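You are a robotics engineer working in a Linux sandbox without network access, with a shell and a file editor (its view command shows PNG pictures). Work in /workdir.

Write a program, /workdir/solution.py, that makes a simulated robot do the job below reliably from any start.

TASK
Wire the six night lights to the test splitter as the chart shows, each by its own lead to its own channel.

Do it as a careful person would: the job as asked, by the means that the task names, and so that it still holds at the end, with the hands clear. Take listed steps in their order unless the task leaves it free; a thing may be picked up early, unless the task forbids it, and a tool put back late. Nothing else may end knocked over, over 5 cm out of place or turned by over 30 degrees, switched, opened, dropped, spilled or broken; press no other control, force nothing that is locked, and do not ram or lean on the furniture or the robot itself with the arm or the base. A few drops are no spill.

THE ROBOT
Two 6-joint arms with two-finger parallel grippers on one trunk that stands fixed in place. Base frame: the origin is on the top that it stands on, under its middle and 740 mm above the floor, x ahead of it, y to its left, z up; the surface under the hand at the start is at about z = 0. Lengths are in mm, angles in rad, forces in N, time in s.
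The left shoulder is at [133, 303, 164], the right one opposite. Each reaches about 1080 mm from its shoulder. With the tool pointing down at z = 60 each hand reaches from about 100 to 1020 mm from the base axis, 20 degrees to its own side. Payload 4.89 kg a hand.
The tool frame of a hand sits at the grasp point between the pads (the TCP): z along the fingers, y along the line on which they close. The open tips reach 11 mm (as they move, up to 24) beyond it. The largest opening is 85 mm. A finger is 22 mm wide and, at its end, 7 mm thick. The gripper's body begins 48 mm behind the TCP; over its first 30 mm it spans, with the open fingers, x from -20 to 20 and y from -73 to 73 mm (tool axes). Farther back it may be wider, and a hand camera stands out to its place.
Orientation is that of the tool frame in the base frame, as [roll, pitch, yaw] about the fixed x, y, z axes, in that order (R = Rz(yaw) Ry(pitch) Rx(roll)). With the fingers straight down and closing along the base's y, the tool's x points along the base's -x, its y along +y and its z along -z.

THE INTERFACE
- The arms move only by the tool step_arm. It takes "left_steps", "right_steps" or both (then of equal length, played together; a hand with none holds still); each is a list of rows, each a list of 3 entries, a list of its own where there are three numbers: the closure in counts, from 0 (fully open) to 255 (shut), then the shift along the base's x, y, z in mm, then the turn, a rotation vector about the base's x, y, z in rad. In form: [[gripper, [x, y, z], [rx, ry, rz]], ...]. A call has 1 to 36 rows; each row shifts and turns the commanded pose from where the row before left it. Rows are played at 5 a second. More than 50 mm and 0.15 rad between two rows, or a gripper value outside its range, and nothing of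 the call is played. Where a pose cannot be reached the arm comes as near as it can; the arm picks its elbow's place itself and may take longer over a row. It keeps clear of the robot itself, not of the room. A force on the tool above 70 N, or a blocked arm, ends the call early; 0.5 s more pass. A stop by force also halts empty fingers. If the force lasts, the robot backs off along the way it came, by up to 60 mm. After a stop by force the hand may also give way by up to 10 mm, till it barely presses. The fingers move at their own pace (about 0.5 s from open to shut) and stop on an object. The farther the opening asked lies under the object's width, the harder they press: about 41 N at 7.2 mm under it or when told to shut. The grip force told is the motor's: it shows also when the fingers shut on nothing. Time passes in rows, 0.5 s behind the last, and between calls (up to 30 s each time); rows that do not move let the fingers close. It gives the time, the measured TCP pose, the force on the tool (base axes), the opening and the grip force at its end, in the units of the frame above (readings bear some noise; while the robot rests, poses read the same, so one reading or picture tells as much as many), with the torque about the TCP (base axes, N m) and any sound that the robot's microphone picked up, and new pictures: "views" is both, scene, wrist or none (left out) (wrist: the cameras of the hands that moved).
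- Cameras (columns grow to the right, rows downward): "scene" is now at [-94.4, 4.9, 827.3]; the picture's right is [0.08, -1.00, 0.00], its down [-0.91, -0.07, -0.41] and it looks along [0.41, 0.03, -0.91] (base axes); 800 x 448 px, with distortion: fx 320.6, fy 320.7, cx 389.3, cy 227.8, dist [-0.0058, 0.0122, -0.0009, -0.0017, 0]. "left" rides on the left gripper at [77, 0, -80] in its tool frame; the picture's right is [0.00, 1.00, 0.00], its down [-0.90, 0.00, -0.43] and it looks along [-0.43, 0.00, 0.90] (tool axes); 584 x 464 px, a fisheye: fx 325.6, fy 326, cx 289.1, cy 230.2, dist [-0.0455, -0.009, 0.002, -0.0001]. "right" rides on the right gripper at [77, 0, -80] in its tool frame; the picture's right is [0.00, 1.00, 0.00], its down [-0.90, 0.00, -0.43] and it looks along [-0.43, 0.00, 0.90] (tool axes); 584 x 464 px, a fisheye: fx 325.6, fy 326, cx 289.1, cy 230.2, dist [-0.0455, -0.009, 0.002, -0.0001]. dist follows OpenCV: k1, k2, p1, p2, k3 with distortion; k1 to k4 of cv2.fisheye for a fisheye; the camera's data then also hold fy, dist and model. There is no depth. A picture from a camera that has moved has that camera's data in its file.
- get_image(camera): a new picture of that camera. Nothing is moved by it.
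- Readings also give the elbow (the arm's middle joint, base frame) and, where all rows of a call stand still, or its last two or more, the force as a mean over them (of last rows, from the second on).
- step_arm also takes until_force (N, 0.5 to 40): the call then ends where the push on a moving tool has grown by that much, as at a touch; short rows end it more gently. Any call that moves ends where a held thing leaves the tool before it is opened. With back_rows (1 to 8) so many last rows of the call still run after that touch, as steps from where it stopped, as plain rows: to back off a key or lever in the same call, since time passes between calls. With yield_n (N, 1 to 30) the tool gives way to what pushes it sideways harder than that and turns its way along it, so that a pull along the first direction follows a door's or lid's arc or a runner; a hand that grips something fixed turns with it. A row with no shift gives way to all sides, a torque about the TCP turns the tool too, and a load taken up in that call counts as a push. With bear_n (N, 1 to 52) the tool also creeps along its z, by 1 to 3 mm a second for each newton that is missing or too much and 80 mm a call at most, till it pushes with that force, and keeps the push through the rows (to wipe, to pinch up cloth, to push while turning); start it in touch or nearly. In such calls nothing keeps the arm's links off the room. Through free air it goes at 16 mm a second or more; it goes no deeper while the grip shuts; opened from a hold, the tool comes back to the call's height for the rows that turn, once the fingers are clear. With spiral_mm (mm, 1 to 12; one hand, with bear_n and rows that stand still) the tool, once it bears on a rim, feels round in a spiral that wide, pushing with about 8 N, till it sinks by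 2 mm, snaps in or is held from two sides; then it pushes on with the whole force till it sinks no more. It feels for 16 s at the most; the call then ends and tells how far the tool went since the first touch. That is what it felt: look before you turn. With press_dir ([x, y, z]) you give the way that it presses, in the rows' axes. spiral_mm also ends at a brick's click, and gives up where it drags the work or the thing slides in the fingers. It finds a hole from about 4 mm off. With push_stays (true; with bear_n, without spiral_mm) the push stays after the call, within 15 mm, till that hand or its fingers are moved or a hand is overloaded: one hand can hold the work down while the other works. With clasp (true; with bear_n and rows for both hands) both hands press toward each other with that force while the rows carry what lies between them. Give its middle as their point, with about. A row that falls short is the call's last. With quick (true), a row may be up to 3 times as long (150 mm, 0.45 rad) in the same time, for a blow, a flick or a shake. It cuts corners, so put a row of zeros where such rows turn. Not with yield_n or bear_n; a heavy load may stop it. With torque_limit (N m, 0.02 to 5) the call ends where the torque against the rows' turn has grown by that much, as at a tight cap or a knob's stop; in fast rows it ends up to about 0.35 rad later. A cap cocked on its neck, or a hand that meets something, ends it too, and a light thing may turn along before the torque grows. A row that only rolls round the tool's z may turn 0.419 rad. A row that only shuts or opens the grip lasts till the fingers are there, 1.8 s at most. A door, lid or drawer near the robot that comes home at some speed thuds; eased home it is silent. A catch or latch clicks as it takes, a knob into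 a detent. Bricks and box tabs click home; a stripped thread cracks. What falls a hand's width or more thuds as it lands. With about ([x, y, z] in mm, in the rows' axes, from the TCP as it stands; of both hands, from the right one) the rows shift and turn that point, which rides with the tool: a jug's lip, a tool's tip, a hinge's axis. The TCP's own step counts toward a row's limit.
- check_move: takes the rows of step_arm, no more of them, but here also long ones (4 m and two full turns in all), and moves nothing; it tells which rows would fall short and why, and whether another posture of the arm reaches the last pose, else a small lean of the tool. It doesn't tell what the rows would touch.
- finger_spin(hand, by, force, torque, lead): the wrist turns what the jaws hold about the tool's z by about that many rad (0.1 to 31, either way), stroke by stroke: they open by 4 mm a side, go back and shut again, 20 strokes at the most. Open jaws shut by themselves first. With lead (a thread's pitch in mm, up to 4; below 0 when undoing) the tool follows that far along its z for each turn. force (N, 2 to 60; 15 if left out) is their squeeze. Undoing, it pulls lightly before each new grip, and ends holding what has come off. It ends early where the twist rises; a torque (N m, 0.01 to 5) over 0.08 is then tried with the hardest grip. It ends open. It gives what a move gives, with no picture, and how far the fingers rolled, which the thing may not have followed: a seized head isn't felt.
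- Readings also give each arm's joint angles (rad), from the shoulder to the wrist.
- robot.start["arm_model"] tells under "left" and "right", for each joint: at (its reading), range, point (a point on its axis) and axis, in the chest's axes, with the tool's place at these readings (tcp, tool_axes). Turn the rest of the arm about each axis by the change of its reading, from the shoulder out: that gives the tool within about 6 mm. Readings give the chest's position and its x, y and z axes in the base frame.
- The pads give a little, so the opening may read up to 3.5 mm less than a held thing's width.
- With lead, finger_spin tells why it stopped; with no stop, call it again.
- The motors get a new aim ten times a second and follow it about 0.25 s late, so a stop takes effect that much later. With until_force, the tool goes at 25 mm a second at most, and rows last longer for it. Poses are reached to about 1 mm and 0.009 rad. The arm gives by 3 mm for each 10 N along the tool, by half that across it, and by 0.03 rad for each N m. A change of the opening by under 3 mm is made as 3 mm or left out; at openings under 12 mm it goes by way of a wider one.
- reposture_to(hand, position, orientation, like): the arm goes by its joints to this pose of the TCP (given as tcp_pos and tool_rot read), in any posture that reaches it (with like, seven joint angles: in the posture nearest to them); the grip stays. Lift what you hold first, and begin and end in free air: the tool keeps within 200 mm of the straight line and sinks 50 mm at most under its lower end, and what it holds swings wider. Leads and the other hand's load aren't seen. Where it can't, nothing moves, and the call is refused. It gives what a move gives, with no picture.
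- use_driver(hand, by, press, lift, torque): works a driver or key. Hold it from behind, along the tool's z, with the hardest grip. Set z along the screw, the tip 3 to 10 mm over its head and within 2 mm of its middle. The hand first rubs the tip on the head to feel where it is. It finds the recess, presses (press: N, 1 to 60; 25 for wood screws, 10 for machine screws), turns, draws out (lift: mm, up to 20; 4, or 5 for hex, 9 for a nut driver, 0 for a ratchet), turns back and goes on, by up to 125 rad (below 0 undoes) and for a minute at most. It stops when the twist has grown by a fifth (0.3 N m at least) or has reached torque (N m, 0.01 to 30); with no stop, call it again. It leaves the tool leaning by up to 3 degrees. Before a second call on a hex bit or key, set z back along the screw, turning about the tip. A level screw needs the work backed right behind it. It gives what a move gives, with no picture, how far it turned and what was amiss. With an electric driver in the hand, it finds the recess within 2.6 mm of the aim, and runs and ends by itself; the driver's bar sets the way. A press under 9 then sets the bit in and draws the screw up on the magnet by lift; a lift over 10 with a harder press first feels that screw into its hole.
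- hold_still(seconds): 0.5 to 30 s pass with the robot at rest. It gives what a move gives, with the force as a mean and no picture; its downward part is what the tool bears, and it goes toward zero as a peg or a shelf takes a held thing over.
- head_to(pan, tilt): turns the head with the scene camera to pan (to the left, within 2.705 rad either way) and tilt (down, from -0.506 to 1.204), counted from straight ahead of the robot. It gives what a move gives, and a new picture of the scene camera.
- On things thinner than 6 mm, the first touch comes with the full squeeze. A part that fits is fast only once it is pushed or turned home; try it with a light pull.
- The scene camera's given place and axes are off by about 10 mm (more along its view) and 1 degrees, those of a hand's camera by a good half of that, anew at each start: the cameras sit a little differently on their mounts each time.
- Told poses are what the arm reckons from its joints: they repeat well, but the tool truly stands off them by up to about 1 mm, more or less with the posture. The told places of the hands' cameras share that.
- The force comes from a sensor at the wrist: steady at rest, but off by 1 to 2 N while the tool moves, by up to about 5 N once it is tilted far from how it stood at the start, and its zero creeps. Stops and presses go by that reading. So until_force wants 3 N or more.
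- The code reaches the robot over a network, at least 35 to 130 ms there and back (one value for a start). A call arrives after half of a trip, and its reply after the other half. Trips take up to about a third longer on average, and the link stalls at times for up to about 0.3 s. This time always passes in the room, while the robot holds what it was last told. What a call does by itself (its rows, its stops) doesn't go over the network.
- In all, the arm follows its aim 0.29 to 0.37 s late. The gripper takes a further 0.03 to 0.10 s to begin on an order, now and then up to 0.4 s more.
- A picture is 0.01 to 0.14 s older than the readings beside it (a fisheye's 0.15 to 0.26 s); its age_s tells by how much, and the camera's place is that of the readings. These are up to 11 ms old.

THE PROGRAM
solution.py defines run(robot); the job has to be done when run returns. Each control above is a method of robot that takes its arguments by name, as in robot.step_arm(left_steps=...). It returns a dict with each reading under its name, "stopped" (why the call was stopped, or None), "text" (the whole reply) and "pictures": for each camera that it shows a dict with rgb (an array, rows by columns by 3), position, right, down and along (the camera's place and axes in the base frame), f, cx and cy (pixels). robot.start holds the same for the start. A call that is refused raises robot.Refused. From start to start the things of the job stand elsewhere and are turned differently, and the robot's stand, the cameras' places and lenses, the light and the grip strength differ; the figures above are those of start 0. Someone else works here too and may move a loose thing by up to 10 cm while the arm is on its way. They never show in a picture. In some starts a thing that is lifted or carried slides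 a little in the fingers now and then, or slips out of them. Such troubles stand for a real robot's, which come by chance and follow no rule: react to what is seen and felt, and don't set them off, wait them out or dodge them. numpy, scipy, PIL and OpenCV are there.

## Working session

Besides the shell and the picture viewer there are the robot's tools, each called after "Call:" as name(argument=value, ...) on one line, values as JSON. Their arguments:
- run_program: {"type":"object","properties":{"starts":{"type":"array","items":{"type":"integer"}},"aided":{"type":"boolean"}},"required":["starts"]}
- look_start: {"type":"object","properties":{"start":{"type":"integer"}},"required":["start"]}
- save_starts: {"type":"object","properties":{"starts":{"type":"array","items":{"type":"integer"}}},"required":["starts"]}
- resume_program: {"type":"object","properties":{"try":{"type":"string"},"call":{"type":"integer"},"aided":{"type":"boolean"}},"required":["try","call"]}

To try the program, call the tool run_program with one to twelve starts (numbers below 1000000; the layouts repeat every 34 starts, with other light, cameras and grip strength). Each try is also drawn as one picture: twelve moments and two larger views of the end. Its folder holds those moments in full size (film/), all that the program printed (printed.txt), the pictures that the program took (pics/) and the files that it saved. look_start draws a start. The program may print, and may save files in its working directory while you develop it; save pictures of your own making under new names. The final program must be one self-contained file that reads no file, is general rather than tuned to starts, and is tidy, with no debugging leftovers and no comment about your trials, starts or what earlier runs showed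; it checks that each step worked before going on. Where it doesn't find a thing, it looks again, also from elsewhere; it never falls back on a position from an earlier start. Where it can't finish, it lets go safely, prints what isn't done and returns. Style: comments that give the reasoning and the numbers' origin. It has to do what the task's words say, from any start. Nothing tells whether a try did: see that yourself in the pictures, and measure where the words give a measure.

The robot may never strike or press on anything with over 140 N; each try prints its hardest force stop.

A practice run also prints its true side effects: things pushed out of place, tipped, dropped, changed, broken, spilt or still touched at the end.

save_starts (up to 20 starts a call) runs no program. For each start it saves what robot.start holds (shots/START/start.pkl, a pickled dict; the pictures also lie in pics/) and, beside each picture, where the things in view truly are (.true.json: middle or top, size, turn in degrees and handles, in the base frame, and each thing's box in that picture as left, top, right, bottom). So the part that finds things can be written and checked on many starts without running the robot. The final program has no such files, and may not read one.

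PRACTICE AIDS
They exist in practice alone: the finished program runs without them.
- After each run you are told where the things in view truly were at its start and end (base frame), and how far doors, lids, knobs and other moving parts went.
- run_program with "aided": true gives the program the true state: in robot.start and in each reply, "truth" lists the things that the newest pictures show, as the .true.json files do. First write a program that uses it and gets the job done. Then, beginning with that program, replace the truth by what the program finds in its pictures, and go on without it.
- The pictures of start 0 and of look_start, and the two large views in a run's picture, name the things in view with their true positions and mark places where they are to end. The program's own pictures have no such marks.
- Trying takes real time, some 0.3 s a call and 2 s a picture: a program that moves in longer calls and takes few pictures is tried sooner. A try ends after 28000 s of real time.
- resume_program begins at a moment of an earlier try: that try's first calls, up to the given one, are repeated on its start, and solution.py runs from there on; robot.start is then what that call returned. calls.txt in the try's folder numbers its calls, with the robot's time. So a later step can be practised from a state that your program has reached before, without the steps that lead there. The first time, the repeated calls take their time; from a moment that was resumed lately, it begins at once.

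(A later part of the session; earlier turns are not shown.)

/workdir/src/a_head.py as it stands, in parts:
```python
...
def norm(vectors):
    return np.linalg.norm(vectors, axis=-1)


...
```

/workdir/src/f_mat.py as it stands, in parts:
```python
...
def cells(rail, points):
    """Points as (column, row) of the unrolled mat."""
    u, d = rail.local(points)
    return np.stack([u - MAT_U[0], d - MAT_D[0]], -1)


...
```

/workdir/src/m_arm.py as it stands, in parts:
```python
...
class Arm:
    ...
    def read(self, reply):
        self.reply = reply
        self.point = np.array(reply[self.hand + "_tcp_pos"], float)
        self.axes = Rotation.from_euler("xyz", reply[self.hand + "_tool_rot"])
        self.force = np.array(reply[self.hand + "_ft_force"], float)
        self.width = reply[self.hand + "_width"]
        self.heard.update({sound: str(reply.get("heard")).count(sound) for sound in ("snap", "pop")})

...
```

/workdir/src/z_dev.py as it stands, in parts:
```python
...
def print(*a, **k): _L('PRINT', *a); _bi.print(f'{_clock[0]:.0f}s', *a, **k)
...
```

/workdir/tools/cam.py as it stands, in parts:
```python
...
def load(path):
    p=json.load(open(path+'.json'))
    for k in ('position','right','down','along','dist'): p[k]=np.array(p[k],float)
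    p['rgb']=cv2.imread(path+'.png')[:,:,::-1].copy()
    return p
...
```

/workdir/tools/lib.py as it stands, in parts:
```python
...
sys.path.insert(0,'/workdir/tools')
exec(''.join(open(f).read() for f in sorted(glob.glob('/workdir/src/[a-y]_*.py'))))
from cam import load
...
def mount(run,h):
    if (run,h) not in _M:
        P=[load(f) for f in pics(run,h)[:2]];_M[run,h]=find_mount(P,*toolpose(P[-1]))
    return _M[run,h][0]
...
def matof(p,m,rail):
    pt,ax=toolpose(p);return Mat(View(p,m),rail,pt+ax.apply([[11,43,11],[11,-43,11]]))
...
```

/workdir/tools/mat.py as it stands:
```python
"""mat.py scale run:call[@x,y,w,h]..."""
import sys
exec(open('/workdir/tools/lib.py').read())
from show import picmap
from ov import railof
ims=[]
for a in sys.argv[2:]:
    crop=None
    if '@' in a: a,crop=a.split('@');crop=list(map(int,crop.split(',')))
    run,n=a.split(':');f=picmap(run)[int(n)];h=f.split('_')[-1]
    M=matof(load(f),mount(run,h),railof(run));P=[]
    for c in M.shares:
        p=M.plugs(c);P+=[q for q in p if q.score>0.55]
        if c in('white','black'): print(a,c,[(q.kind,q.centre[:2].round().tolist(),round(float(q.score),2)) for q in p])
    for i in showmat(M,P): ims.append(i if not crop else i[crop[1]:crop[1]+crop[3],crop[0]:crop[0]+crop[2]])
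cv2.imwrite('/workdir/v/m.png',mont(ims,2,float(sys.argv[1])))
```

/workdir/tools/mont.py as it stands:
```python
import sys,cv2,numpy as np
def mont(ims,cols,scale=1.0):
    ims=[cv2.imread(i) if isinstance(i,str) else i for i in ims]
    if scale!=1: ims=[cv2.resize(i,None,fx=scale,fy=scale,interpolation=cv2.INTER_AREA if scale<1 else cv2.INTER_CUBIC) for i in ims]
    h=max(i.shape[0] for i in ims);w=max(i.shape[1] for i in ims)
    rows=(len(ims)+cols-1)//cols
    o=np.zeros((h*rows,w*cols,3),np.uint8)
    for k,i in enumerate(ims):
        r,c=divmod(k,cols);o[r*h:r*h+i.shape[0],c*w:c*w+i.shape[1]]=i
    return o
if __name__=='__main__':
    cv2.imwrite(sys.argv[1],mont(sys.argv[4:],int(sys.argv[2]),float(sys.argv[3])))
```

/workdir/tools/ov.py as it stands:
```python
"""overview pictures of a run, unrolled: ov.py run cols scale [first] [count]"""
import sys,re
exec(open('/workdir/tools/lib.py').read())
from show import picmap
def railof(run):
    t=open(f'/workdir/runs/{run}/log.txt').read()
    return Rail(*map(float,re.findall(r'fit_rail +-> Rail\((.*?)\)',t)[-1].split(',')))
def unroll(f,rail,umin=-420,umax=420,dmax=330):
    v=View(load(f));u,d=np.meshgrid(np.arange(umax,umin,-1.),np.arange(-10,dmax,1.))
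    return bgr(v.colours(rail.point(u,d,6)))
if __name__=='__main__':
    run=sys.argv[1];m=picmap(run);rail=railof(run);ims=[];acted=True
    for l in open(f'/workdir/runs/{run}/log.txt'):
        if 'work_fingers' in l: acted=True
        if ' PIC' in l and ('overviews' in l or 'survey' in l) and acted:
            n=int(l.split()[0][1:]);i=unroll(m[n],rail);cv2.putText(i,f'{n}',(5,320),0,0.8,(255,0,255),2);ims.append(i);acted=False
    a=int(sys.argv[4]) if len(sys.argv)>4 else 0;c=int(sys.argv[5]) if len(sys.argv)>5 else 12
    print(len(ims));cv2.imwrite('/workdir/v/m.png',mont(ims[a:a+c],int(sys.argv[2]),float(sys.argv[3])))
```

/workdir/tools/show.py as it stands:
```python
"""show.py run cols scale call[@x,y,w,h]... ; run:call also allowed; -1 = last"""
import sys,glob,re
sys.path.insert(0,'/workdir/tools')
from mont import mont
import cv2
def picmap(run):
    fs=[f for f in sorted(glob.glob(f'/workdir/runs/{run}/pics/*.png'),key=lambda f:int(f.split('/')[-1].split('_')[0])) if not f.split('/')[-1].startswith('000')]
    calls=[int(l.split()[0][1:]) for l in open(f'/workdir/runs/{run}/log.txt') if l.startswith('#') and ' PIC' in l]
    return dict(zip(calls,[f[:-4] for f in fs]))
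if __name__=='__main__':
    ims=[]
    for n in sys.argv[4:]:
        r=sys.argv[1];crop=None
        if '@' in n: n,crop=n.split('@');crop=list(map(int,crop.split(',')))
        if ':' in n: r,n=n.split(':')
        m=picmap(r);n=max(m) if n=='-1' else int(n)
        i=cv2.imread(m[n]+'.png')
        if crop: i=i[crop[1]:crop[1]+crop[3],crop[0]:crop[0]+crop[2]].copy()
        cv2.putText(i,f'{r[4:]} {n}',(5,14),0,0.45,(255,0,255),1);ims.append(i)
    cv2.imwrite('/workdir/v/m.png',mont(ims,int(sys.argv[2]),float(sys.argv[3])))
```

```bash
cd /workdir; cat > tools/t_expo2.py <<'EOF'
import glob,cv2,numpy as np,collections,os
R=collections.defaultdict(dict)
src={int(d.split('/')[-1]):d for d in glob.glob('/workdir/shots/*')}
src.update({int(d.split('start')[-1]):d for d in glob.glob('/workdir/runs/02[4-9]_*')+glob.glob('/workdir/runs/016_*')})
for s,d in src.items():
    for c in ('left','right','scene'):
        i=cv2.imread(f'{d}/pics/000_{c}.png')
        if c!='scene': i=i[20:260,60:520]
        R[c][s]=(np.percentile(i[...,1],15),np.median(i[...,1]),np.mean(i.min(-1)>=250))
for c in R:
    rel={}
    for s,v in R[c].items():
        ref=np.median([w[0] for t,w in R[c].items() if t%34==s%34]);rel[s]=v[0]/ref
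    o=sorted(rel,key=rel.get)
    print(c,len(o),'rel',np.percentile(list(rel.values()),[0,5,25,50,75,95,100]).round(2))
    print('  dark',[(s,round(rel[s],2),int(R[c][s][1])) for s in o[:5]]);print('  bright',[(s,round(rel[s],2),int(R[c][s][1]),round(R[c][s][2],2)) for s in o[-8:]])
    print('  clip',[(s,round(v[2],2)) for s,v in sorted(R[c].items(),key=lambda kv:-kv[1][2])[:12]])
EOF
python tools/t_expo2.py | sed 's/np.float64//g'
```

```text
left 156 rel [0.63 0.82 0.95 1.   1.06 1.2  1.57]
  dark [(121, (0.63), 159), (269, (0.68), 114), (288, (0.74), 131), (299, (0.77), 118), (2, (0.79), 155)]
  bright [(292, (1.21), 211, (0.0)), (252, (1.22), 189, (0.0)), (201, (1.22), 197, (0.0)), (11, (1.22), 192, (0.0)), (264, (1.24), 168, (0.0)), (30, (1.28), 187, (0.0)), (265, (1.34), 180, (0.0)), (134, (1.57), 255, (0.85))]
  clip [(134, (0.85)), (277, (0.37)), (7, (0.14)), (9, (0.09)), (18, (0.02)), (6, (0.02)), (253, (0.01)), (221, (0.01)), (295, (0.01)), (108, (0.01)), (215, (0.01)), (38, (0.0))]
right 156 rel [0.75 0.83 0.96 1.   1.07 1.2  1.33]
  dark [(134, (0.75), 105), (28, (0.78), 121), (57, (0.79), 127), (220, (0.82), 144), (296, (0.82), 140)]
  bright [(238, (1.2), 160, (0.0)), (5, (1.2), 143, (0.0)), (225, (1.25), 157, (0.0)), (110, (1.25), 170, (0.0)), (22, (1.27), 170, (0.0)), (277, (1.27), 169, (0.0)), (247, (1.32), 187, (0.01)), (252, (1.33), 189, (0.01))]
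  clip [(248, (0.01)), (252, (0.01)), (247, (0.01)), (264, (0.01)), (298, (0.01)), (284, (0.0)), (223, (0.0)), (277, (0.0)), (235, (0.0)), (64, (0.0)), (269, (0.0)), (13, (0.0))]
scene 156 rel [0.76 0.85 0.95 1.   1.04 1.19 1.64]
  dark [(28, (0.76), 98), (38, (0.79), 97), (59, (0.81), 109), (299, (0.82), 114), (8, (0.84), 112)]
  bright [(262, (1.2), 139, (0.03)), (9, (1.2), 128, (0.02)), (250, (1.22), 159, (0.03)), (255, (1.24), 145, (0.02)), (5, (1.26), 137, (0.03)), (252, (1.32), 150, (0.03)), (243, (1.34), 165, (0.06)), (264, (1.64), 144, (0.02))]
  clip [(243, (0.06)), (21, (0.04)), (10, (0.04)), (282, (0.04)), (224, (0.04)), (268, (0.04)), (207, (0.04)), (234, (0.03)), (262, (0.03)), (6, (0.03)), (3, (0.03)), (5, (0.03))]
```

```bash
cd /workdir && python tools/sum.py 024_start107 | cut -c1-230; grep -v 'check \|check_move' runs/024_start107/log.txt | grep -v 'find_plugs  -> \[\]' | sed -n 8,60p | cut -c1-260
```

```text
    49s PRINT Trying again: no hold on the black lead was confirmed.
    73s PRINT Trying again: no hold on the black lead was confirmed.
    98s PRINT Trying again: no hold on the black lead was confirmed.
#89 117s L21 <left yellow flat ->4 at [246.5 158.5  25.5] yaw 84 tilt 0 c 0.0 land [227.  43.] tc2.6> w16.7 inhand[-3.8 -0.5 19.8] tilt90 |12:-0.8 |19:3.4 |27:6.5*
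#110 173s L2 <left yellow round ->9 at [214.3  65.3  25.5] yaw -88 tilt 0 c 0.0> w11.5 inhand[-1.4  0.6 19.5] tilt90 |12:4.7 |19:7.6 |27:10.0*
#131 226s L2 <right white flat ->5 at [235.7 360.7  25.5] yaw 125 tilt 0 c 0.0 land [224.  14.] tc2.4> w16.7 inhand[-0.5 -0.2 19.8] tilt90 |12:6.1 |19:10.6*
#151 286s L2 <right white round ->10 at [209.9  34.9  25.5] yaw -94 tilt 0 c 0.0> w12.1 inhand[-2.2  0.1 19.8] tilt90 |12:5.2 |19:9.8*
#175 335s L3 <left green flat ->3 at [369.5 635.9  25.5] yaw 119 tilt 0 c 0.0 land [236. -23.] tc2.5> w16.7 |12:1.9 |19:4.5 |27:7.0*
#196 414s L2 <left green round ->11 at [244.7  40.9  25.5] yaw -83 tilt 0 c 0.0> w12.1 |12:5.4 |19:9.8*
#215 450s L2 <left red round ->7 at [226.6 658.   25.5] yaw 114 tilt 0 c 12.0 land [293. 304.] tc2.0> w12.1 inhand[-2.9 -0.2 20.2] tilt90 |12:4.5 |19:8.8*
#236 528s L2 <right red flat ->2 at [256.5 334.2  25.5] yaw -72 tilt 0 c 0.0> w16.7 inhand[-2.5  0.6 19.3] tilt90 |12:3.6 |19:4.8 |27:8.7*
#256 566s L2 <right blue cord-flat ->None at [311.7  58.2  22.7] yaw 70 tilt 0 c 36.1> w2.9
#273 590s L2 <right blue cord-flat ->None at [297.9  20.2  22.7] yaw 64 tilt 0 c 36.1> w2.3
#292 618s L3 <right blue cord-flat ->None at [285.5  61.2  24.1] yaw 14 tilt -12 c 38.6 land [ 38. 214.] tc9.9> w2.3
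#310 675s L2 <right black round ->None at [368.2 404.2  25.5] yaw 110 tilt 0 c 13.0> w12.1 inhand[-3.   0.1 18.6] tilt90 ~wz24.6/20.0 ~wz29./11.5 ~Pz28.5/11.5 ~wz28.4/20.0 ~fz25.2/20.0 ~wz25.1/12.1
#336 733s L2 <left black flat ->None at [303.8 425.4  27.1] yaw 81 tilt -24 c 17.2 land [77. 29.] tc19.8> w16.7 inhand[-2.1 -0.8 22.1] tilt90 ~wz27.1/21.6 ~wz33.1/17.3 ~Pz26.5/17.3 ~wz27.3/17.3
    784s #344 783.7s move<_devstep l [146.1 252.7 181.6] F[  8.8 -10.1   7.1] w16.7 !!REACH rm can: row 15 (row 15: the arm would meet the robot's body; short by 5.0 mm and 0.0 rad)
#361 806s L2 <left black flat ->None at [277.2 306.5  26.9] yaw 14 tilt -12 c 11.0> w16.7 inhand[-2.2  0.1 20.8] tilt90 ~wz26.8/25.6 ~wz33.6/16.7 ~Pz25.5/16.7 ~wz25.7/16.7
#384 853s L2 <left blue flat ->0 at [ 89.5 169.6  26.9] yaw 108 tilt 12 c 1.0 land [293. 680.] tc3.5> w17.3 inhand[-4.6 -0.4 22.9] tilt89 ~wz27.5/25.6 ~wz32.8/16.7 ~Pz25.8/16.7 ~wz25.8/16.7 |12:1.5 |19:5.3*
#410 938s L2 <left blue round ->8 at [271.4 655.   25.5] yaw 74 tilt 0 c 0.0> w11.5 inhand[-3.  -0.1 19.5] tilt91 ~wz25.4/20.3 ~wz28.6/11.5 ~Pz24.1/11.5 ~wz24./11.5 |12:5.5 |19:7.2 |27:10.9*
#436 985s L2 <left black flat ->1 at [319.1 603.4  25.5] yaw 49 tilt 0 c 0.0 land [298. 685.] tc2.0> w17.3 inhand[-3.4  0.2 19.9] tilt87 ~wz25.9/25.6 ~wz31.3/17.3 ~Pz24.1/16.7 ~wz24.1/16.7 |12:2.9 |19:6.9 |27:7.0 |40:11.2*
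#466 1054s L2 <left black flat ->1 at [428.2 377.3  52.5] yaw 0 tilt 0 c 14.0 land [226. 687.] tc5.6> w17.3 inhand[-2.5  0.5 22.5] tilt90
    1056s #467 1055.6s move<pull_out l [409.2 377.2  55.3] F[ 0.4  0.1 -0.6] w17.3 HEARD pop |12:2.8 |19:5.0 |27:9.1*
#488 1120s L2 <left black round ->None at [263.  578.   26.9] yaw 111 tilt -12 c 11.0> w11.5 inhand[-2.9 -0.7 20.5] tilt90 ~wz26.5/20.3 ~wz29.7/12.1 ~Pz25.7/11.5 ~wz25.7/11.5
#511 1152s L2 <left black round ->6 at [331.4 599.1  25.5] yaw 49 tilt 0 c 0.0> w12.1 inhand[-2.9  0.5 19.9] tilt90 ~wz25.9/20.3 ~wz27.8/12.1 ~Pz24./11.5 ~wz24.1/11.5 |12:11.0*
    1186s PRINT All six lights are wired.
   = fit_rail  -> Rail(445.26,329.84,0.00008)
#7 21.2s move<look_from<scan<survey r [345.5 259.4 280.7] F[-0.4 -1.   0.7] w85.1 PIC
   = find_plugs  -> [<blue flat [326. 108.] 76 s0.78 err[-1.7,-1.3,-0] z6> <blue round [364.  99.] 76 s0.82 err[-2.3,-0.8,0] z6>]
   = find_plugs  -> [<black flat [330. 391.] 109 s0.78 err[-2.2,-0.0,-1] z6> <black round [367. 405.] 109 s0.82 err[-1.3,-0.8,-1] z6>]
   = find_plugs  -> [<red flat [189. 644.] 114 s0.82 err[-1.4,0.5,-0] z6> <red round [225. 660.] 114 s0.79 err[-0.8,-0.0,-0] z6>]
   = find_plugs  -> [<green flat [368. 640.] 116 s0.80> <green round [402. 660.] 117 s0.83>]
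   = find_plugs  -> [<yellow flat [248. 160.] 84 s0.82 err[-2.3,-1.5,-0] z6> <yellow round [288. 156.] 83 s0.84 err[-1.1,-1.4,-1] z6>]
   = find_plugs  -> [<white flat [234. 362.] 125 s0.86 err[0.6,-0.2,-0] z6> <white round [268. 383.] 125 s0.84 err[-1.3,0.3,-0] z6>]
   = next_lead  -> black
#8 30.5s move<park<give_way_to<find_way<plan r [ 450.3 -645.   379.4] F[ 0.2 -0.2  0.4] w85.1
   = plan  -> <left black flat ->1 at [330.6 388.6  25.5] yaw 109 tilt 0 open 25.0 shift -2.5 cost 2.0 land [299. 684.] tc3.2>
#12 37.7s move<look_from<scan<close_in l [331.5 389.1 110.2] F[ 0.5 -0.5 -0.4] w85.1 PIC
   = find_mount  -> [[ 1.46  0.43 -1.72 -0.01  0.01  0.01] 0.99]
   = find_plugs  -> [<black round [367. 405.] 109 s0.83 err[-1.1,-0.9,-1] z6>]
   = plan  -> <left black round ->6 at [368.  402.9  25.5] yaw 109 tilt 0 open 20.0 shift -2.5 cost 12.0 land [294. 396.] tc14.4>
#16 40.7s move<look_from<scan<close_in l [368.2 403.2 109.3] F[-0.2 -0.3 -0.2] w85.1 PIC
   = find_plugs  -> [<black flat [330. 391.] 111 s0.55 err[-2.0,-0.0,1] z6> <black round [367. 405.] 110 s0.84 err[-0.8,-0.3,0] z6>]
   = plan  -> <left black flat ->1 at [330.6 388.8  25.5] yaw 111 tilt 0 open 25.0 shift -2.5 cost 0.0 land [299. 684.] tc3.2>
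#20 43.4s move<look_from<scan<close_in l [330.2 388.5 110.4] F[ 0.6 -0.7 -0.1] w85.1 PIC
   = find_plugs  -> [<black round [366. 406.] 109 s0.84 err[-0.5,-0.1,-1] z6>]
   = plan  -> <left black round ->6 at [367.1 403.2  25.5] yaw 109 tilt 0 open 20.0 shift -2.5 cost 12.0 land [294. 396.] tc14.3>
#24 46.0s move<look_from<scan<close_in l [367.3 403.6 109.4] F[-0.1 -0.5  0.3] w85.1 PIC
   = find_plugs  -> [<black flat [330. 391.] 110 s0.58 err[-2.2,-0.5,0] z6> <black round [367. 405.] 110 s0.83 err[-1.0,-0.6,0] z6>]
   = plan  -> <left black flat ->1 at [331.1 388.7  25.5] yaw 110 tilt 0 open 25.0 shift -2.5 cost 0.0 land [299. 684.] tc3.2>
#28 48.8s move<look_from<scan<close_in l [330.7 388.3 110.8] F[ 0.6 -0.4 -0.5] w85.1 PIC
   = find_plugs  -> [<black round [366. 405.] 109 s0.84 err[-0.6,-0.1,-1] z6>]
   = plan  -> <left black round ->6 at [367.1 403.1  25.5] yaw 109 tilt 0 open 20.0 shift -2.5 cost 12.0 land [294. 396.] tc14.3>
PRINT Trying again: no hold on the black lead was confirmed.
#32 54.0s move<look_from<scan<survey l [345.  399.6 279.8] F[-0.9  0.  -0.5] w85.1 PIC
   = find_plugs  -> [<blue flat [325. 108.] 75 s0.70 err[-1.8,-0.4,-1] z6> <blue round [364. 100.] 75 s0.79 err[-0.8,-0.2,-1] z6>]
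   = find_plugs  -> [<black flat [329. 393.] 109 s0.83 err[-0.5,-0.1,-1] z6> <black round [366. 407.] 110 s0.82 err[0.9,-0.6,-0] z6>]
   = find_plugs  -> [<red flat [189. 645.] 115 s0.82 err[-0.4,0.3,1] z6> <red round [225. 661.] 114 s0.82 err[0.1,-0.3,0] z6>]
   = find_plugs  -> [<green flat [367. 640.] 118 s0.81> <green round [402. 660.] 118 s0.84>]
   = find_plugs  -> [<yellow flat [247. 159.] 84 s0.73 err[-3.1,-0.6,-0] z6> <yellow round [287. 157.] 84 s0.81 err[-0.4,-0.3,0] z6>]
   = find_plugs  -> [<white flat [234. 362.] 125 s0.70 err[0.6,-0.7,-0] z6> <white round [267. 384.] 125 s0.77 err[0.2,-0.2,-0] z6>]
   = next_lead  -> black
   = plan  -> <left black flat ->1 at [330.1 390.2  25.5] yaw 109 tilt 0 open 25.0 shift -2.5 cost 0.0 land [299. 684.] tc3.2>
#36 61.3s move<look_from<scan<close_in l [329.5 390.2 110.9] F[ 0.1 -0.4  0. ] w85.1 PIC
   = find_plugs  -> [<black round [366. 405.] 109 s0.85 err[-0.7,-0.0,-1] z6>]
   = plan  -> <left black round ->6 at [367.1 402.9  25.5] yaw 109 tilt 0 open 20.0 shift -2.5 cost 12.0 land [294. 396.] tc14.3>
#40 64.1s move<look_from<scan<close_in l [367.3 402.7 109.4] F[-0.2 -0.7 -0.5] w85.1 PIC
   = find_plugs  -> [<black flat [330. 391.] 110 s0.59 err[-1.8,-0.1,0] z6> <black round [366. 406.] 110 s0.83 err[-0.1,-0.3,0] z6>]
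   = plan  -> <left black flat ->1 at [330.6 389.   25.5] yaw 110 tilt 0 open 25.0 shift -2.5 cost 0.0 land [299. 684.] tc3.2>
#44 67.1s move<look_from<scan<close_in l [330.8 389.2 110. ] F[ 0.3 -0.5  0. ] w85.1 PIC
   = find_plugs  -> [<black round [366. 405.] 109 s0.84 err[-0.9,0.1,-1] z6>]
   = plan  -> <left black round ->6 at [367.1 402.7  25.5] yaw 109 tilt 0 open 20.0 shift -2.5 cost 12.0 land [294. 396.] tc14.2>
#48 69.8s move<look_from<scan<close_in l [366.8 402.5 110.4] F[ 0.1 -0.8 -0.3] w85.1 PIC
   = find_plugs  -> [<black flat [330. 391.] 111 s0.58 err[-2.1,0.2,1] z6> <black round [366. 405.] 110 s0.82 err[-0.6,-0.0,0] z6>]
   = plan  -> <left black flat ->1 at [330.4 388.7  25.5] yaw 111 tilt 0 open 25.0 shift -2.5 cost 0.0 land [299. 684.] tc3.2>
#52 73.1s move<look_from<scan<close_in l [330.8 388.7 109.3] F[ 0.3 -0.9  0. ] w85.1 PIC
   = find_plugs  -> [<black round [366. 405.] 108 s0.84 err[-1.1,0.1,-2] z6>]
   = plan  -> <left black round ->6 at [367.  402.6  25.5] yaw 108 tilt 0 open 20.0 shift -2.5 cost 12.0 land [294. 396.] tc14.2>
PRINT Trying again: no hold on the black lead was confirmed.
```

```bash
cd /workdir && grep -n 'scan<close_in' runs/024_start120/log.txt | head -4 | cut -c1-100; grep 'find_plugs  -> \[<black\|PRINT' runs/024_start120/log.txt | head -6 | cut -c1-200; N=$(grep 'scan<close_in' runs/024_start120/log.txt | head -1 | sed 's/#\([0-9]*\).*/\1/'); python tools/mat.py 1.5 024_start107:12 024_start120:$N
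```

```text
26:#14 42.2s move<look_from<scan<close_in l [326.6 508.7 109.7] F[ 0.  -0.2  0.4] w85.2 PIC
30:#18 45.5s move<look_from<scan<close_in l [370.1 514.3 109.8] F[ 0.1 -0.5  0.2] w85.2 PIC
33:#22 48.5s move<look_from<scan<close_in l [330.6 505.9 109.9] F[0.3 0.2 0.3] w85.2 PIC
36:#26 51.4s move<look_from<scan<close_in l [369.1 513.9 110.1] F[-0.2  0.1 -0.3] w85.2 PIC
   = find_plugs  -> [<black flat [327. 509.] 100 s0.76 err[0.3,1.7,-2] z6> <black round [366. 517.] 101 s0.81 err[0.1,2.7,-1] z6>]
   = find_plugs  -> [<black flat [326. 510.] 103 s0.66 err[2.0,2.4,1] z6> <black round [366. 518.] 101 s0.69 err[1.3,2.9,-1] z6>]
   = find_plugs  -> [<black round [369. 517.] 101 s0.83 err[-0.3,0.2,-1] z6>]
   = find_plugs  -> [<black flat [330. 508.] 103 s0.60 err[-1.3,-0.8,1] z6> <black round [368. 518.] 102 s0.84 err[0.7,0.4,0] z6>]
   = find_plugs  -> [<black round [369. 517.] 101 s0.84 err[-0.4,0.2,-1] z6>]
   = find_plugs  -> [<black flat [330. 508.] 103 s0.59 err[-1.6,-1.0,1] z6> <black round [369. 516.] 101 s0.83 err[-0.6,-0.3,-1] z6>]
024_start107:12 black [('round', [368.0, 405.0], 0.83), ('flat', [331.0, 391.0], 0.44), ('round', [112.0, 362.0], 0.26)]
024_start107:12 white [('round', [269.0, 384.0], 0.82), ('flat', [237.0, 360.0], 0.63)]
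024_start120:14 black [('round', [369.0, 516.0], 0.83), ('flat', [330.0, 507.0], 0.51), ('round', [131.0, 395.0], 0.24), ('round', [72.0, 473.0], 0.14)]
024_start120:14 white [('round', [262.0, 480.0], 0.74), ('round', [221.0, 483.0], 0.73)]
```

View /workdir/v/m.png

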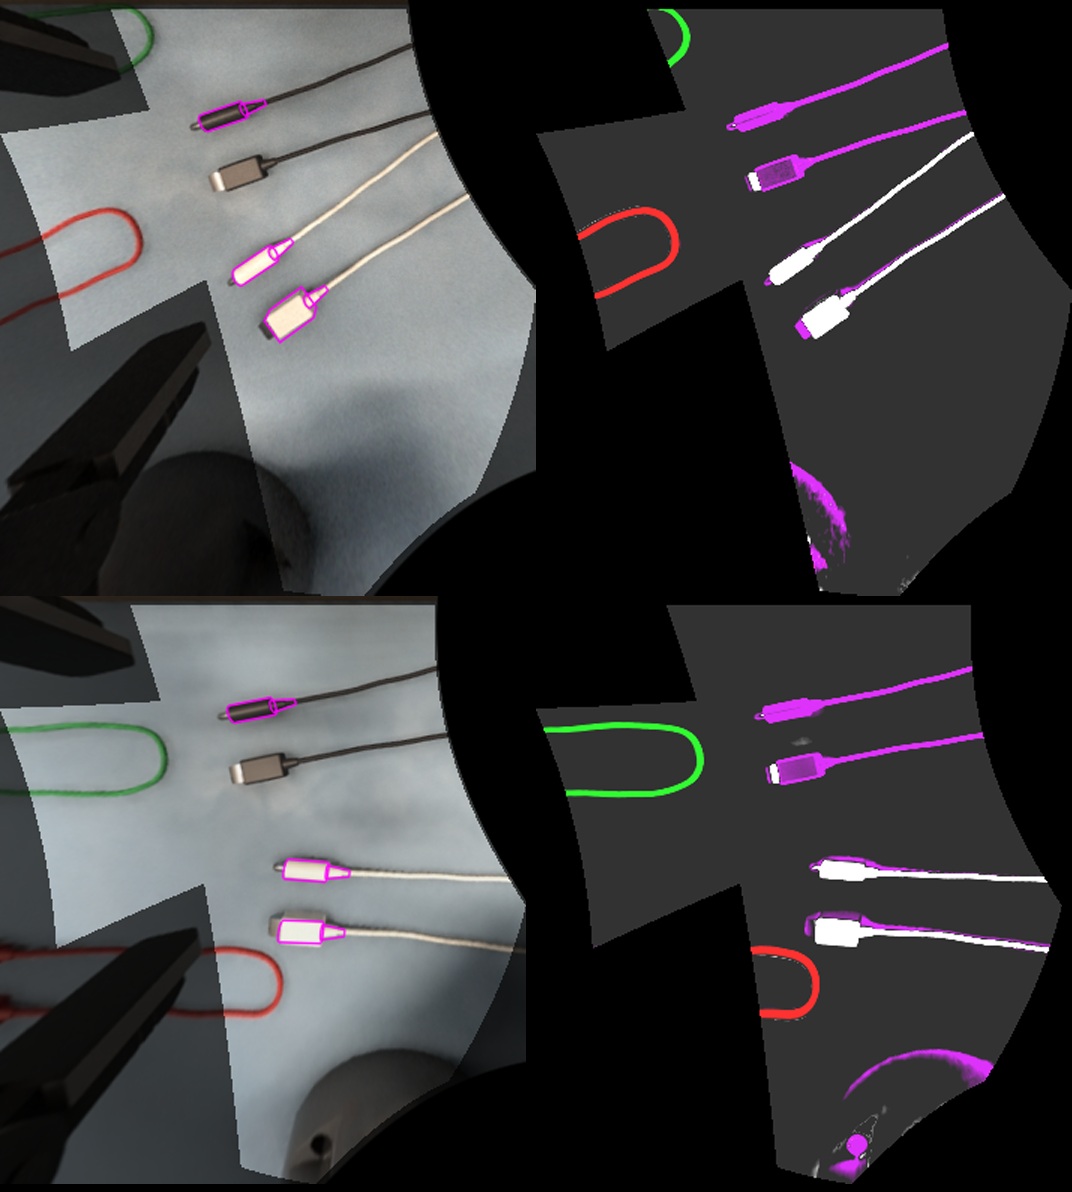

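```bash
cd /workdir && cat > tools/t_px.py <<'EOF'
"""t_px.py run:call x y : planes around a point"""
import sys
exec(open('/workdir/tools/lib.py').read().replace("for f in sorted(glob.glob('/workdir/src/[a-y]_*.py'))))","for f in sorted(glob.glob('/workdir/src/[a-y]_*.py'))).replace('        strength = norm(tint)','        strength = norm(tint); self.dbg=(light,tint,bare)'))"))
from show import picmap
from ov import railof
for a in sys.argv[1:]:
    run,n,x,y=a.split(':');f=picmap(run)[int(n)];h=f.split('_')[-1]
    M=matof(load(f),mount(run,h),railof(run));c,r=cells(M.rail,[float(x),float(y),6]).astype(int)
    light,tint,bare=M.dbg;s=np.s_[r-12:r+13:2,c]
    print(a,'bare',bare[r,c]);print('light',light[s]);print('rg',tint[s][:,0]);print('bg',tint[s][:,1]);print('str',norm(tint[s]));print('black',M.shares['black'][s])
EOF
python tools/t_px.py 024_start107:12:331:391 024_start120:14:330:507
```

```text
024_start107:12:331:391 bare [ 5.07  0.   -0.03]
light [-0.02 -0.1  -1.16 -0.17 -0.2  -0.19 -0.23 -0.18 -0.21 -0.2  -0.74 -0.02  0.01]
rg [-0.01  0.    0.14  0.12  0.13  0.13  0.14  0.14  0.14  0.14  0.1   0.01  0.01]
bg [ 0.01  0.01 -0.06 -0.09 -0.1  -0.11 -0.11 -0.1  -0.08 -0.08 -0.09 -0.02 -0.01]
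str [0.01 0.01 0.15 0.15 0.16 0.17 0.17 0.17 0.16 0.16 0.14 0.02 0.02]
black [0.   0.   1.   0.26 0.39 0.33 0.51 0.29 0.46 0.42 1.   0.   0.  ]
024_start120:14:330:507 bare [ 5.02 -0.02 -0.01]
light [ 0.07 -0.03 -0.72 -0.28 -0.24 -0.24 -0.23 -0.23 -0.23 -0.21 -0.79 -0.05 -0.07]
rg [0.   0.01 0.07 0.13 0.13 0.13 0.13 0.13 0.13 0.13 0.1  0.02 0.01]
bg [-0.   -0.   -0.03 -0.09 -0.09 -0.1  -0.11 -0.11 -0.1  -0.1  -0.06 -0.   -0.01]
str [0.   0.01 0.08 0.16 0.16 0.17 0.17 0.17 0.17 0.16 0.12 0.02 0.01]
black [0.   0.   1.   0.66 0.55 0.54 0.51 0.5  0.51 0.47 1.   0.   0.  ]
```

```bash
cd /workdir && grep '^#34[2-8] ' runs/024_start107/log.txt | cut -c1-220; python tools/sum.py 024_start104 | cut -c1-260;  python tools/sum.py 024_start120 | cut -c1-260
```

```text
#342 742.4s work_fingers<press_flat l [304.5 425.6  27.3] F[ 0.2 -0.3 -0.5] w17.3
#343 780.0s move<carry l [118.8  29.4 479.2] F[ 0.5  0.1 -0.3] w17.3 uf18
#344 783.7s move<_devstep l [146.1 252.7 181.6] F[  8.8 -10.1   7.1] w16.7 !!REACH rm can: row 15 (row 15: the arm would meet the robot's body; short by 5.0 mm and 0.0 rad)
#345 785.6s move<_devstep l [251.6 302.1  52.3] F[-1.1 -0.3 -0.5] w16.7
#346 788.7s move<carry<set_down l [283.8 305.4  79.3] F[-1.7  0.  -1.3] w16.7 uf18
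#347 789.6s move<set_down l [283.8 306.3  47.7] F[-1.3 -0.5 -0.5] w16.7
#348 791.3s feel<set_down l [283.7 305.4  27. ] F[-1.3 -0.1 -0.6] w16.7 uf5
#17 43s L3 <left green flat ->3 at [366.9 542.2  25.5] yaw 85 tilt 0 c 0.0 land [163.   1.] tc6.8> w16.8 |12:0.3 |19:0.3 |40:5.7
    127s #33 127.0s move<rise<let_go<set_down l [299.6 630.1 110.2] F[ 0.3  0.  -0.7] w20.8 HEARD thud
    127s PRINT Trying again: the green flat plug didn't go in.
#44 144s L2 <left black flat ->1 at [363.8 434.3  25.5] yaw 102 tilt 0 c 0.0 land [298. 685.] tc4.8> w16.8 inhand[-3.   0.4 19.4] tilt90 |12:3.2 |19:5.3 |27:8.8*
#65 204s L2 <left green flat ->3 at [338.1 598.9  25.5] yaw 20 tilt 0 c 0.0 land [309. -24.] tc11.7> w16.8 ~wz24.8/25.7 ~wz31.6/16.8 ~Pz24.2/16.8 ~wz24.4/16.8 |12:5.1 |19:6.3 |27:10.1*
#92 292s L2 <left black round ->6 at [260.7 636.4  25.5] yaw 85 tilt 0 c 0.5> w11.9 inhand[-1.4  0.2 18.8] tilt90 |12:6.3 |19:9.6*
#111 327s L2 <left blue flat ->0 at [327.9 183.   25.5] yaw 59 tilt 0 c 0.0 land [292. 679.] tc8.6> w16.8 inhand[-2.3  0.7 19.8] tilt90 |12:4.9 |19:5.8 |27:9.3*
#134 402s L3 <left green flat ->3 at [428.4 314.6  52.5] yaw 0 tilt 0 c 14.0 land [237. -24.] tc9.0> w17.2
    404s #135 404.0s move<pull_out l [408.7 314.6  52.9] F[ 0.3  0.2 -0.2] w17.2 HEARD pop |12:4.1 |19:4.4 |27:6.1 |40:9.2*
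#159 474s L2 <left green round ->11 at [247.3  41.6  25.5] yaw -70 tilt 0 c 0.0> w11.9 ~wz25.2/20.5 ~wz28.6/11.9 ~Pz24.3/11.6 ~wz24.5/11.6 |12:10.2 |19:12.8*
#186 532s L2 <right white flat ->5 at [228.  422.5  25.5] yaw 126 tilt 0 c 0.0 land [222. -25.] tc2.6> w16.8 inhand[ 0.5 -0.2 19.6] tilt90 |12:8.3 |19:12.6*
    601s PRINT Trying again: a finger came down on something.
    617s PRINT Trying again: a finger came down on something.
#230 632s L6 <left blue round ->8 at [261.5 658.7  25.5] yaw 74 tilt 0 c 10.3> w11.9 inhand[-1.2 -0.2 21.8] tilt90 ~wz28.1/20.5 ~wz27./11.9 ~Pz24.4/11.6 ~wz24.5/11.6 |12:12.2*
#255 679s L2 <left white round ->10 at [212.8  -0.4  25.5] yaw -99 tilt 0 c 0.0> w11.6 inhand[-2.5 -0.5 20.1] tilt90 |12:5.3 |19:9.4*
#274 717s L2 <left yellow flat ->4 at [158.6 219.4  26.9] yaw 132 tilt 12 c 1.0 land [293.  12.] tc2.5> w16.8 inhand[-2.7 -0.3 21.8] tilt90 |12:3.1 |19:4.7 |27:8.2*
#295 778s L2 <left yellow round ->9 at [276.6  36.3  25.5] yaw -72 tilt 0 c 0.0> w11.9 inhand[-1.5 -0.2 19.9] tilt90 |12:4.3 |19:5.4 |27:10.0*
#315 816s L2 <left red flat ->2 at [200.1 678.6  25.5] yaw 86 tilt 0 c 0.0 land [298. 654.] tc2.1> w16.8 inhand[-1.4 -0.2 19.6] tilt90 |12:4.1 |19:5.9 |27:10.3*
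#336 872s L2 <left red round ->7 at [276.3 622.8  25.5] yaw 76 tilt 0 c 0.0> w11.6 inhand[-0.7  0.4 19.7] tilt90 |12:5.6 |19:7.0 |27:11.2*
    902s PRINT All six lights are wired.
    54s PRINT Trying again: no hold on the black lead was confirmed.
    79s PRINT Trying again: no hold on the black lead was confirmed.
#75 106s L18 <left black flat ->1 at [330.1 505.7  25.5] yaw 102 tilt 0 c 0.0 land [166. 791.] tc6.0> w16.8 inhand[-3.4  0.2 19.8] tilt90 ~wz25.7/24.7 ~wz31.1/16.8 ~Pz24.2/16.8 ~wz24.4/16.8 |12:0.9 |19:0.9 |12:0.8 |19:0.8 |40:2.1 |12:4.1 |19:4.1 |27:4.2 |40:5.
    214s PRINT Trying again: the black flat plug didn't go in.
#122 231s L2 <left yellow flat ->4 at [221.  225.6  26.9] yaw 90 tilt 12 c 1.0 land [222. 107.] tc2.9> w17.3 inhand[-2.6  0.  22.3] tilt90 |12:2.5 |19:3.6 |27:8.2*
#143 292s L2 <left blue flat ->0 at [365.2 242.3  25.5] yaw 117 tilt 0 c 0.0 land [226. 748.] tc3.3> w16.8 inhand[-3.7  0.1 19.9] tilt90 |12:2.4 |19:5.6 |27:8.0*
#162 364s L2 <left yellow flat ->4 at [428.3 383.1  52.5] yaw -0 tilt 0 c 14.0 land [ 89. 161.] tc4.8> w17.3 inhand[-3.2  0.3 19.5] tilt90
    366s #163 365.9s move<pull_out l [407.3 383.7  52.5] F[ 0.8 -0.4 -0.3] w17.3 HEARD pop |12:2.1 |19:4.2 |27:7.7*
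#186 449s L2 <right yellow round ->9 at [103.1 191.4  25.5] yaw -132 tilt 0 c 0.0> w11.5 inhand[-2.7  0.4 19.1] tilt90 |12:3.8 |19:5.7 |27:9.7*
#207 501s L2 <left blue round ->8 at [175.3 751.6  25.5] yaw 78 tilt 0 c 0.0> w12.0 inhand[-1.   0.4 18.3] tilt84 |12:4.1 |19:4.6 |27:6.2 |40:13.3*
#230 551s L2 <left green flat ->3 at [312.3 773.4  25.5] yaw 90 tilt 0 c 0.0 land [225. 104.] tc2.5> w17.3 |12:3.7 |19:6.0 |27:8.4*
#251 632s L2 <left green round ->11 at [223.4 141.1  25.5] yaw -102 tilt 0 c 0.0> w12.0 |12:6.8 |19:9.5*
#270 671s L2 <left red flat ->2 at [166.8 692.   25.5] yaw 100 tilt 0 c 0.0 land [298. 753.] tc2.4> w16.8 inhand[-3.7  0.7 19.4] tilt90 |12:4.4 |19:7.9*
#290 728s L2 <left red round ->7 at [322.7 753.8  25.5] yaw 74 tilt 0 c 0.0> w11.5 inhand[-2.1 -0.3 19.3] tilt91 |12:3.5 |19:7.2*
#311 773s L2 <right white cord-round ->None at [244.2 407.2  22.7] yaw 99 tilt 0 c 33.2 land [268.  83.] tc3.7> w2.4
#329 829s L2 <right white flat ->5 at [267.6 145.1  25.5] yaw -78 tilt 0 c 0.0 land [156. 124.] tc4.0> w16.8 inhand[-2.5 -0.2 19.5] tilt90 ~wz25.4/24.7 ~wz31.8/16.8 ~Pz24.6/16.8 ~wz24.9/16.8 |12:3.1 |19:4.7 |27:8.4*
#356 898s L2 <right white round ->10 at [106.2 170.8  25.5] yaw 174 tilt 0 c 0.0> w11.5 inhand[-2.7  0.3 19.4] tilt90 ~wz25.4/20.4 ~wz28.6/11.5 ~Pz24.8/11.5 ~wz24.8/11.5 |12:7.0 |19:9.8*
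#383 960s L2 <left black flat ->1 at [323.2 133.8  25.5] yaw -39 tilt 0 c 0.0 land [294. 707.] tc2.2> w16.8 inhand[-1.5  0.4 19. ] tilt86 ~wz26./24.7 ~wz31.3/16.8 ~Pz24.3/16.8 ~wz24.2/16.8 |12:4.7 |19:9.2 |27:11.2*
#410 1045s L2 <left black round ->6 at [313.7 746.5  25.5] yaw 62 tilt 0 c 0.0> w11.5 inhand[-2.7 -0.  18.7] tilt90 ~wz24.7/20.4 ~wz28.7/11.5 ~Pz24.1/11.5 ~wz24.5/11.5 |12:5.3 |19:10.4*
    1083s PRINT All six lights are wired.
```

```bash
cd /workdir && awk '/^#1[7-9] |^#2[0-9] |^#3[0-3] |find_socket/' runs/024_start104/log.txt | head -22 | cut -c1-230; echo; awk '/^#8[1-9] |^#9[0-9] |^#10[0-9] |^#11[0-2] /' runs/024_start120/log.txt | cut -c1-230
```

```text
#17 43.0s work_fingers<take l [367.7 542.2  25.6] F[ 0.4 -0.1  0.1] w16.8 PIC
#18 84.8s move<carry l [204.1   1.  479.5] F[-0.2  0.7 -0.8] w17.2 uf6
#19 89.5s move<_devstep l [401.4 298.   81. ] F[ 0.  -0.5 -0.3] w16.8
#20 91.0s move<carry<sight_socket<plug_in l [407.2 313.6  79.8] F[ 0.  -0.2 -0.3] w16.8 uf6 tip[-11.36  -0.35  27.05] rot[ 0.2  0.2 -0.2]
#21 93.3s feel<sight_socket<plug_in l [406.5 314.2  52.6] F[-0.1  0.4 -0.1] w16.8 uf8 tip[-12.     0.11  -0.07] rot[-0.2  0.  -0.2] PIC
   = find_socket 3 [1.04 0.72] 0.9 Rail(443.44,329.43,-0.00452)
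#22 94.6s feel<plug_in l [414.9 314.9  53. ] F[-0.3 -0.1 -0.5] w16.8 uf6 tip[-4.64  0.08  0.33] rot[-0.2  0.  -0.2]
#23 96.8s feel<press<push<push<plug_in l [420.  314.5  52.5] F[-2.   0.1 -0.4] w16.8 uf12 STOP tip[ 0.32 -0.16 -0.35] rot[ 0.1  0.4 -0.1]
#24 98.6s feel<press<push<push<plug_in l [420.2 314.5  52.6] F[-1.7  0.  -0.8] w16.8 uf19 STOP tip[ 0.34 -0.13 -0.47] rot[0.  0.9 0. ]
#25 100.6s feel<is_in_mouth<plug_in l [420.  315.9  52.5] F[-0.6 -1.3 -0.2] w16.8 uf4 STOP tip[ 0.32  1.32 -0.35] rot[0.2 0.4 0. ]
#26 101.5s move<is_in_mouth<plug_in l [420.3 315.   52.6] F[-2.2  0.3  0.4] w16.8 tip[ 0.4   0.37 -0.52] rot[0. 1. 0.]
#27 105.2s feel<press<push<push<plug_in l [426.4 314.6  50.2] F[-0.2  0.   0.1] w16.8 uf40 STOP tip[ 5.66 -0.04 -3.91] rot[ 0.1  3.4 -0. ]
#28 106.3s move<plug_in l [412.8 314.5  50.1] F[ 0.3 -0.1 -0.3] w16.8 tip[-7.99 -0.11 -4.05] rot[0.1 3.5 0. ]
#29 121.7s move<carry<set_down l [297.7 630.3  80.5] F[ 0.3 -0.9 -0.5] w16.8 uf6
#30 122.8s move<set_down l [299.7 630.2  45.1] F[0.1 0.3 0.1] w16.8
#31 124.5s feel<set_down l [299.7 630.5  28. ] F[ 0.4 -0.3  0.4] w16.8 uf5 STOP
#32 125.7s work_fingers<let_go<set_down l [299.7 630.4  27.9] F[ 0.3 -0.4 -0.2] w20.8
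#33 127.0s move<rise<let_go<set_down l [299.6 630.1 110.2] F[ 0.3  0.  -0.7] w20.8 HEARD thud
   = find_socket 1 [0.29 0.11] 0.87 Rail(444.30,330.08,0.00030)
   = find_socket 3 [-0.   -0.07] 0.91 Rail(444.42,330.14,-0.00273)
   = find_socket 6 [-1.88  0.  ] 0.79 Rail(444.39,330.09,-0.00325)
   = find_socket 0 [0.02 0.23] 0.87 Rail(444.36,330.09,0.00214)

#81 115.5s work_fingers<press_flat l [330.5 505.4  24.4] F[ 0.8  0.1 -0.3] w16.8
#82 147.0s move<carry l [207.5 791.8 479.6] F[ 0.8 -0.2 -0.1] w17.3 uf12
#83 151.8s move<_devstep l [402.4 493.1  80.7] F[-0.2  0.6  0.5] w16.8
#84 153.3s move<carry<sight_socket<plug_in l [407.7 477.5  80.2] F[-0.1  0.2  0.5] w16.8 uf12 tip[-11.27   0.63  28.85] rot[ 0.1  0.1 -0.1]
#85 155.7s feel<sight_socket<plug_in l [406.7 477.1  51.3] F[-0.1  0.4  0.4] w16.8 uf8 tip[-12.18   0.3    0.08] rot[ 0.3 -0.2 -0.1] PIC inhand[-2.2 -0.2 19.3] tilt95
#86 157.1s feel<plug_in l [414.3 476.5  51.4] F[-0.1  0.3  0.6] w16.8 uf6 tip[-4.68 -0.09  0.1 ] rot[-0.4  0.  -0.2]
#87 159.3s feel<press<push<push<plug_in l [420.2 476.   51.4] F[-2.1  0.1 -0.2] w16.8 uf12 STOP tip[ 0.92 -0.45 -0.3 ] rot[-0.   0.9 -0.1]
#88 161.3s feel<press<push<push<plug_in l [420.3 475.9  51.4] F[-1.2  0.5  0.1] w16.8 uf19 STOP tip[ 0.89 -0.56 -0.48] rot[-0.2  1.3 -0. ]
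#89 163.3s feel<is_in_mouth<plug_in l [420.1 479.5  51.5] F[-2.7 -0.9  0.4] w16.8 uf4 tip[ 0.82  3.06 -0.2 ] rot[-0.1  0.9 -0.1]
#90 164.3s move<is_in_mouth<plug_in l [420.2 475.8  51.5] F[-2.2  1.3 -0.6] w16.8 tip[ 0.79 -0.4  -0.38] rot[0.5 1.3 0. ]
#91 165.5s move<plug_in l [411.9 475.2  51.5] F[-0.1 -0.4  0.1] w16.8 tip[-7.39 -1.18 -0.23] rot[ 0.  1. -0.]
#92 166.4s feel<plug_in l [413.7 476.2  51.7] F[ 0.  -0.7 -0.1] w16.8 uf6 tip[-5.39 -0.23  0.25] rot[-0.2  0.3  0. ]
#93 168.6s feel<press<push<push<plug_in l [420.  476.7  51.6] F[-2.5  0.2 -0.7] w16.8 uf12 STOP tip[ 0.76  0.34 -0.05] rot[ 0.1  0.8 -0. ]
#94 170.6s feel<press<push<push<plug_in l [420.2 476.6  51.8] F[-0.6  0.4 -0.8] w16.8 uf19 STOP tip[ 0.83  0.15 -0.03] rot[-0.2  1.2 -0. ]
#95 172.4s feel<is_in_mouth<plug_in l [420.  478.9  51.7] F[-0.8 -0.2 -0.6] w16.8 uf4 STOP tip[0.76 2.52 0.05] rot[-0.   0.8  0. ]
#96 173.4s move<is_in_mouth<plug_in l [420.1 476.   51.6] F[-2.4  1.1 -0.1] w16.8 tip[ 0.82 -0.38 -0.1 ] rot[-0.   0.9  0. ]
#97 176.3s feel<press<push<push<plug_in l [422.1 475.9  51.4] F[ 0.2  0.1 -0.2] w16.8 uf40 STOP tip[ 2.1  -0.48 -1.24] rot[-0.   3.1  0. ]
#98 177.4s move<plug_in l [412.2 475.5  51.2] F[ 0.4  0.3 -0.6] w16.8 tip[-7.84 -0.86 -1.49] rot[ 0.1  3.2 -0. ]
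#99 178.6s feel<plug_in l [410.4 476.9  48.5] F[-1.6  0.   0.4] w16.8 uf6 tip[-5.78  0.54  1.91] rot[  0.1 -10.   -0. ]
#100 181.3s feel<press<push<push<plug_in l [420.4 476.9  48.7] F[-1.6 -0.5  0.2] w16.8 uf12 STOP tip[4.09 0.54 1.85] rot[ 0.1 -9.5 -0. ]
#101 183.1s feel<press<push<push<plug_in l [420.5 476.8  48.9] F[-1.7  0.3  0. ] w16.8 uf19 STOP tip[4.11 0.46 1.89] rot[-0.  -9.2  0.1]
#102 185.3s feel<press<push<push<plug_in l [420.6 476.8  48.9] F[-3.1  0.3 -0.3] w16.8 uf27 STOP tip[4.2  0.46 1.86] rot[-0.  -9.1  0.1]
#103 186.6s feel<is_in_mouth<plug_in l [420.3 476.8  48.8] F[-2.2 -0.3  0.1] w16.8 uf4 STOP tip[3.92 0.54 1.81] rot[ 0.2 -9.2  0.1]
#104 187.6s move<is_in_mouth<plug_in l [420.3 477.   48.7] F[-4.5 -1.   1.1] w16.8 tip[3.94 0.57 1.74] rot[-0.3 -9.3  0.1]
#105 190.2s feel<press<push<push<plug_in l [422.  476.6  48.4] F[-1.6 -0.1 -0.9] w16.8 uf40 STOP tip[5.16 0.32 0.52] rot[ 0.4 -7.4 -0.1]
#106 191.4s move<plug_in l [408.7 476.9  49.3] F[-0.4 -0.8  0.4] w16.8 tip[-8.09  0.49  1.51] rot[-0.1 -7.6  0. ]
#107 207.8s move<carry<set_down l [323.2 130.1  79.7] F[ 0.   0.  -0.8] w16.8 uf12
#108 208.8s move<set_down l [323.5 130.4  45.6] F[-0.2 -0.5  0. ] w16.8
#109 210.8s feel<set_down l [324.7 130.4  28. ] F[0.5 0.3 0.6] w16.8 uf5 STOP
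#110 212.4s work_fingers<let_go<set_down l [324.7 130.4  27.9] F[0.  0.4 0.1] w22.8
#111 213.7s move<rise<let_go<set_down l [324.3 130.7 110.7] F[ 0.   0.3 -0.6] w22.8
```

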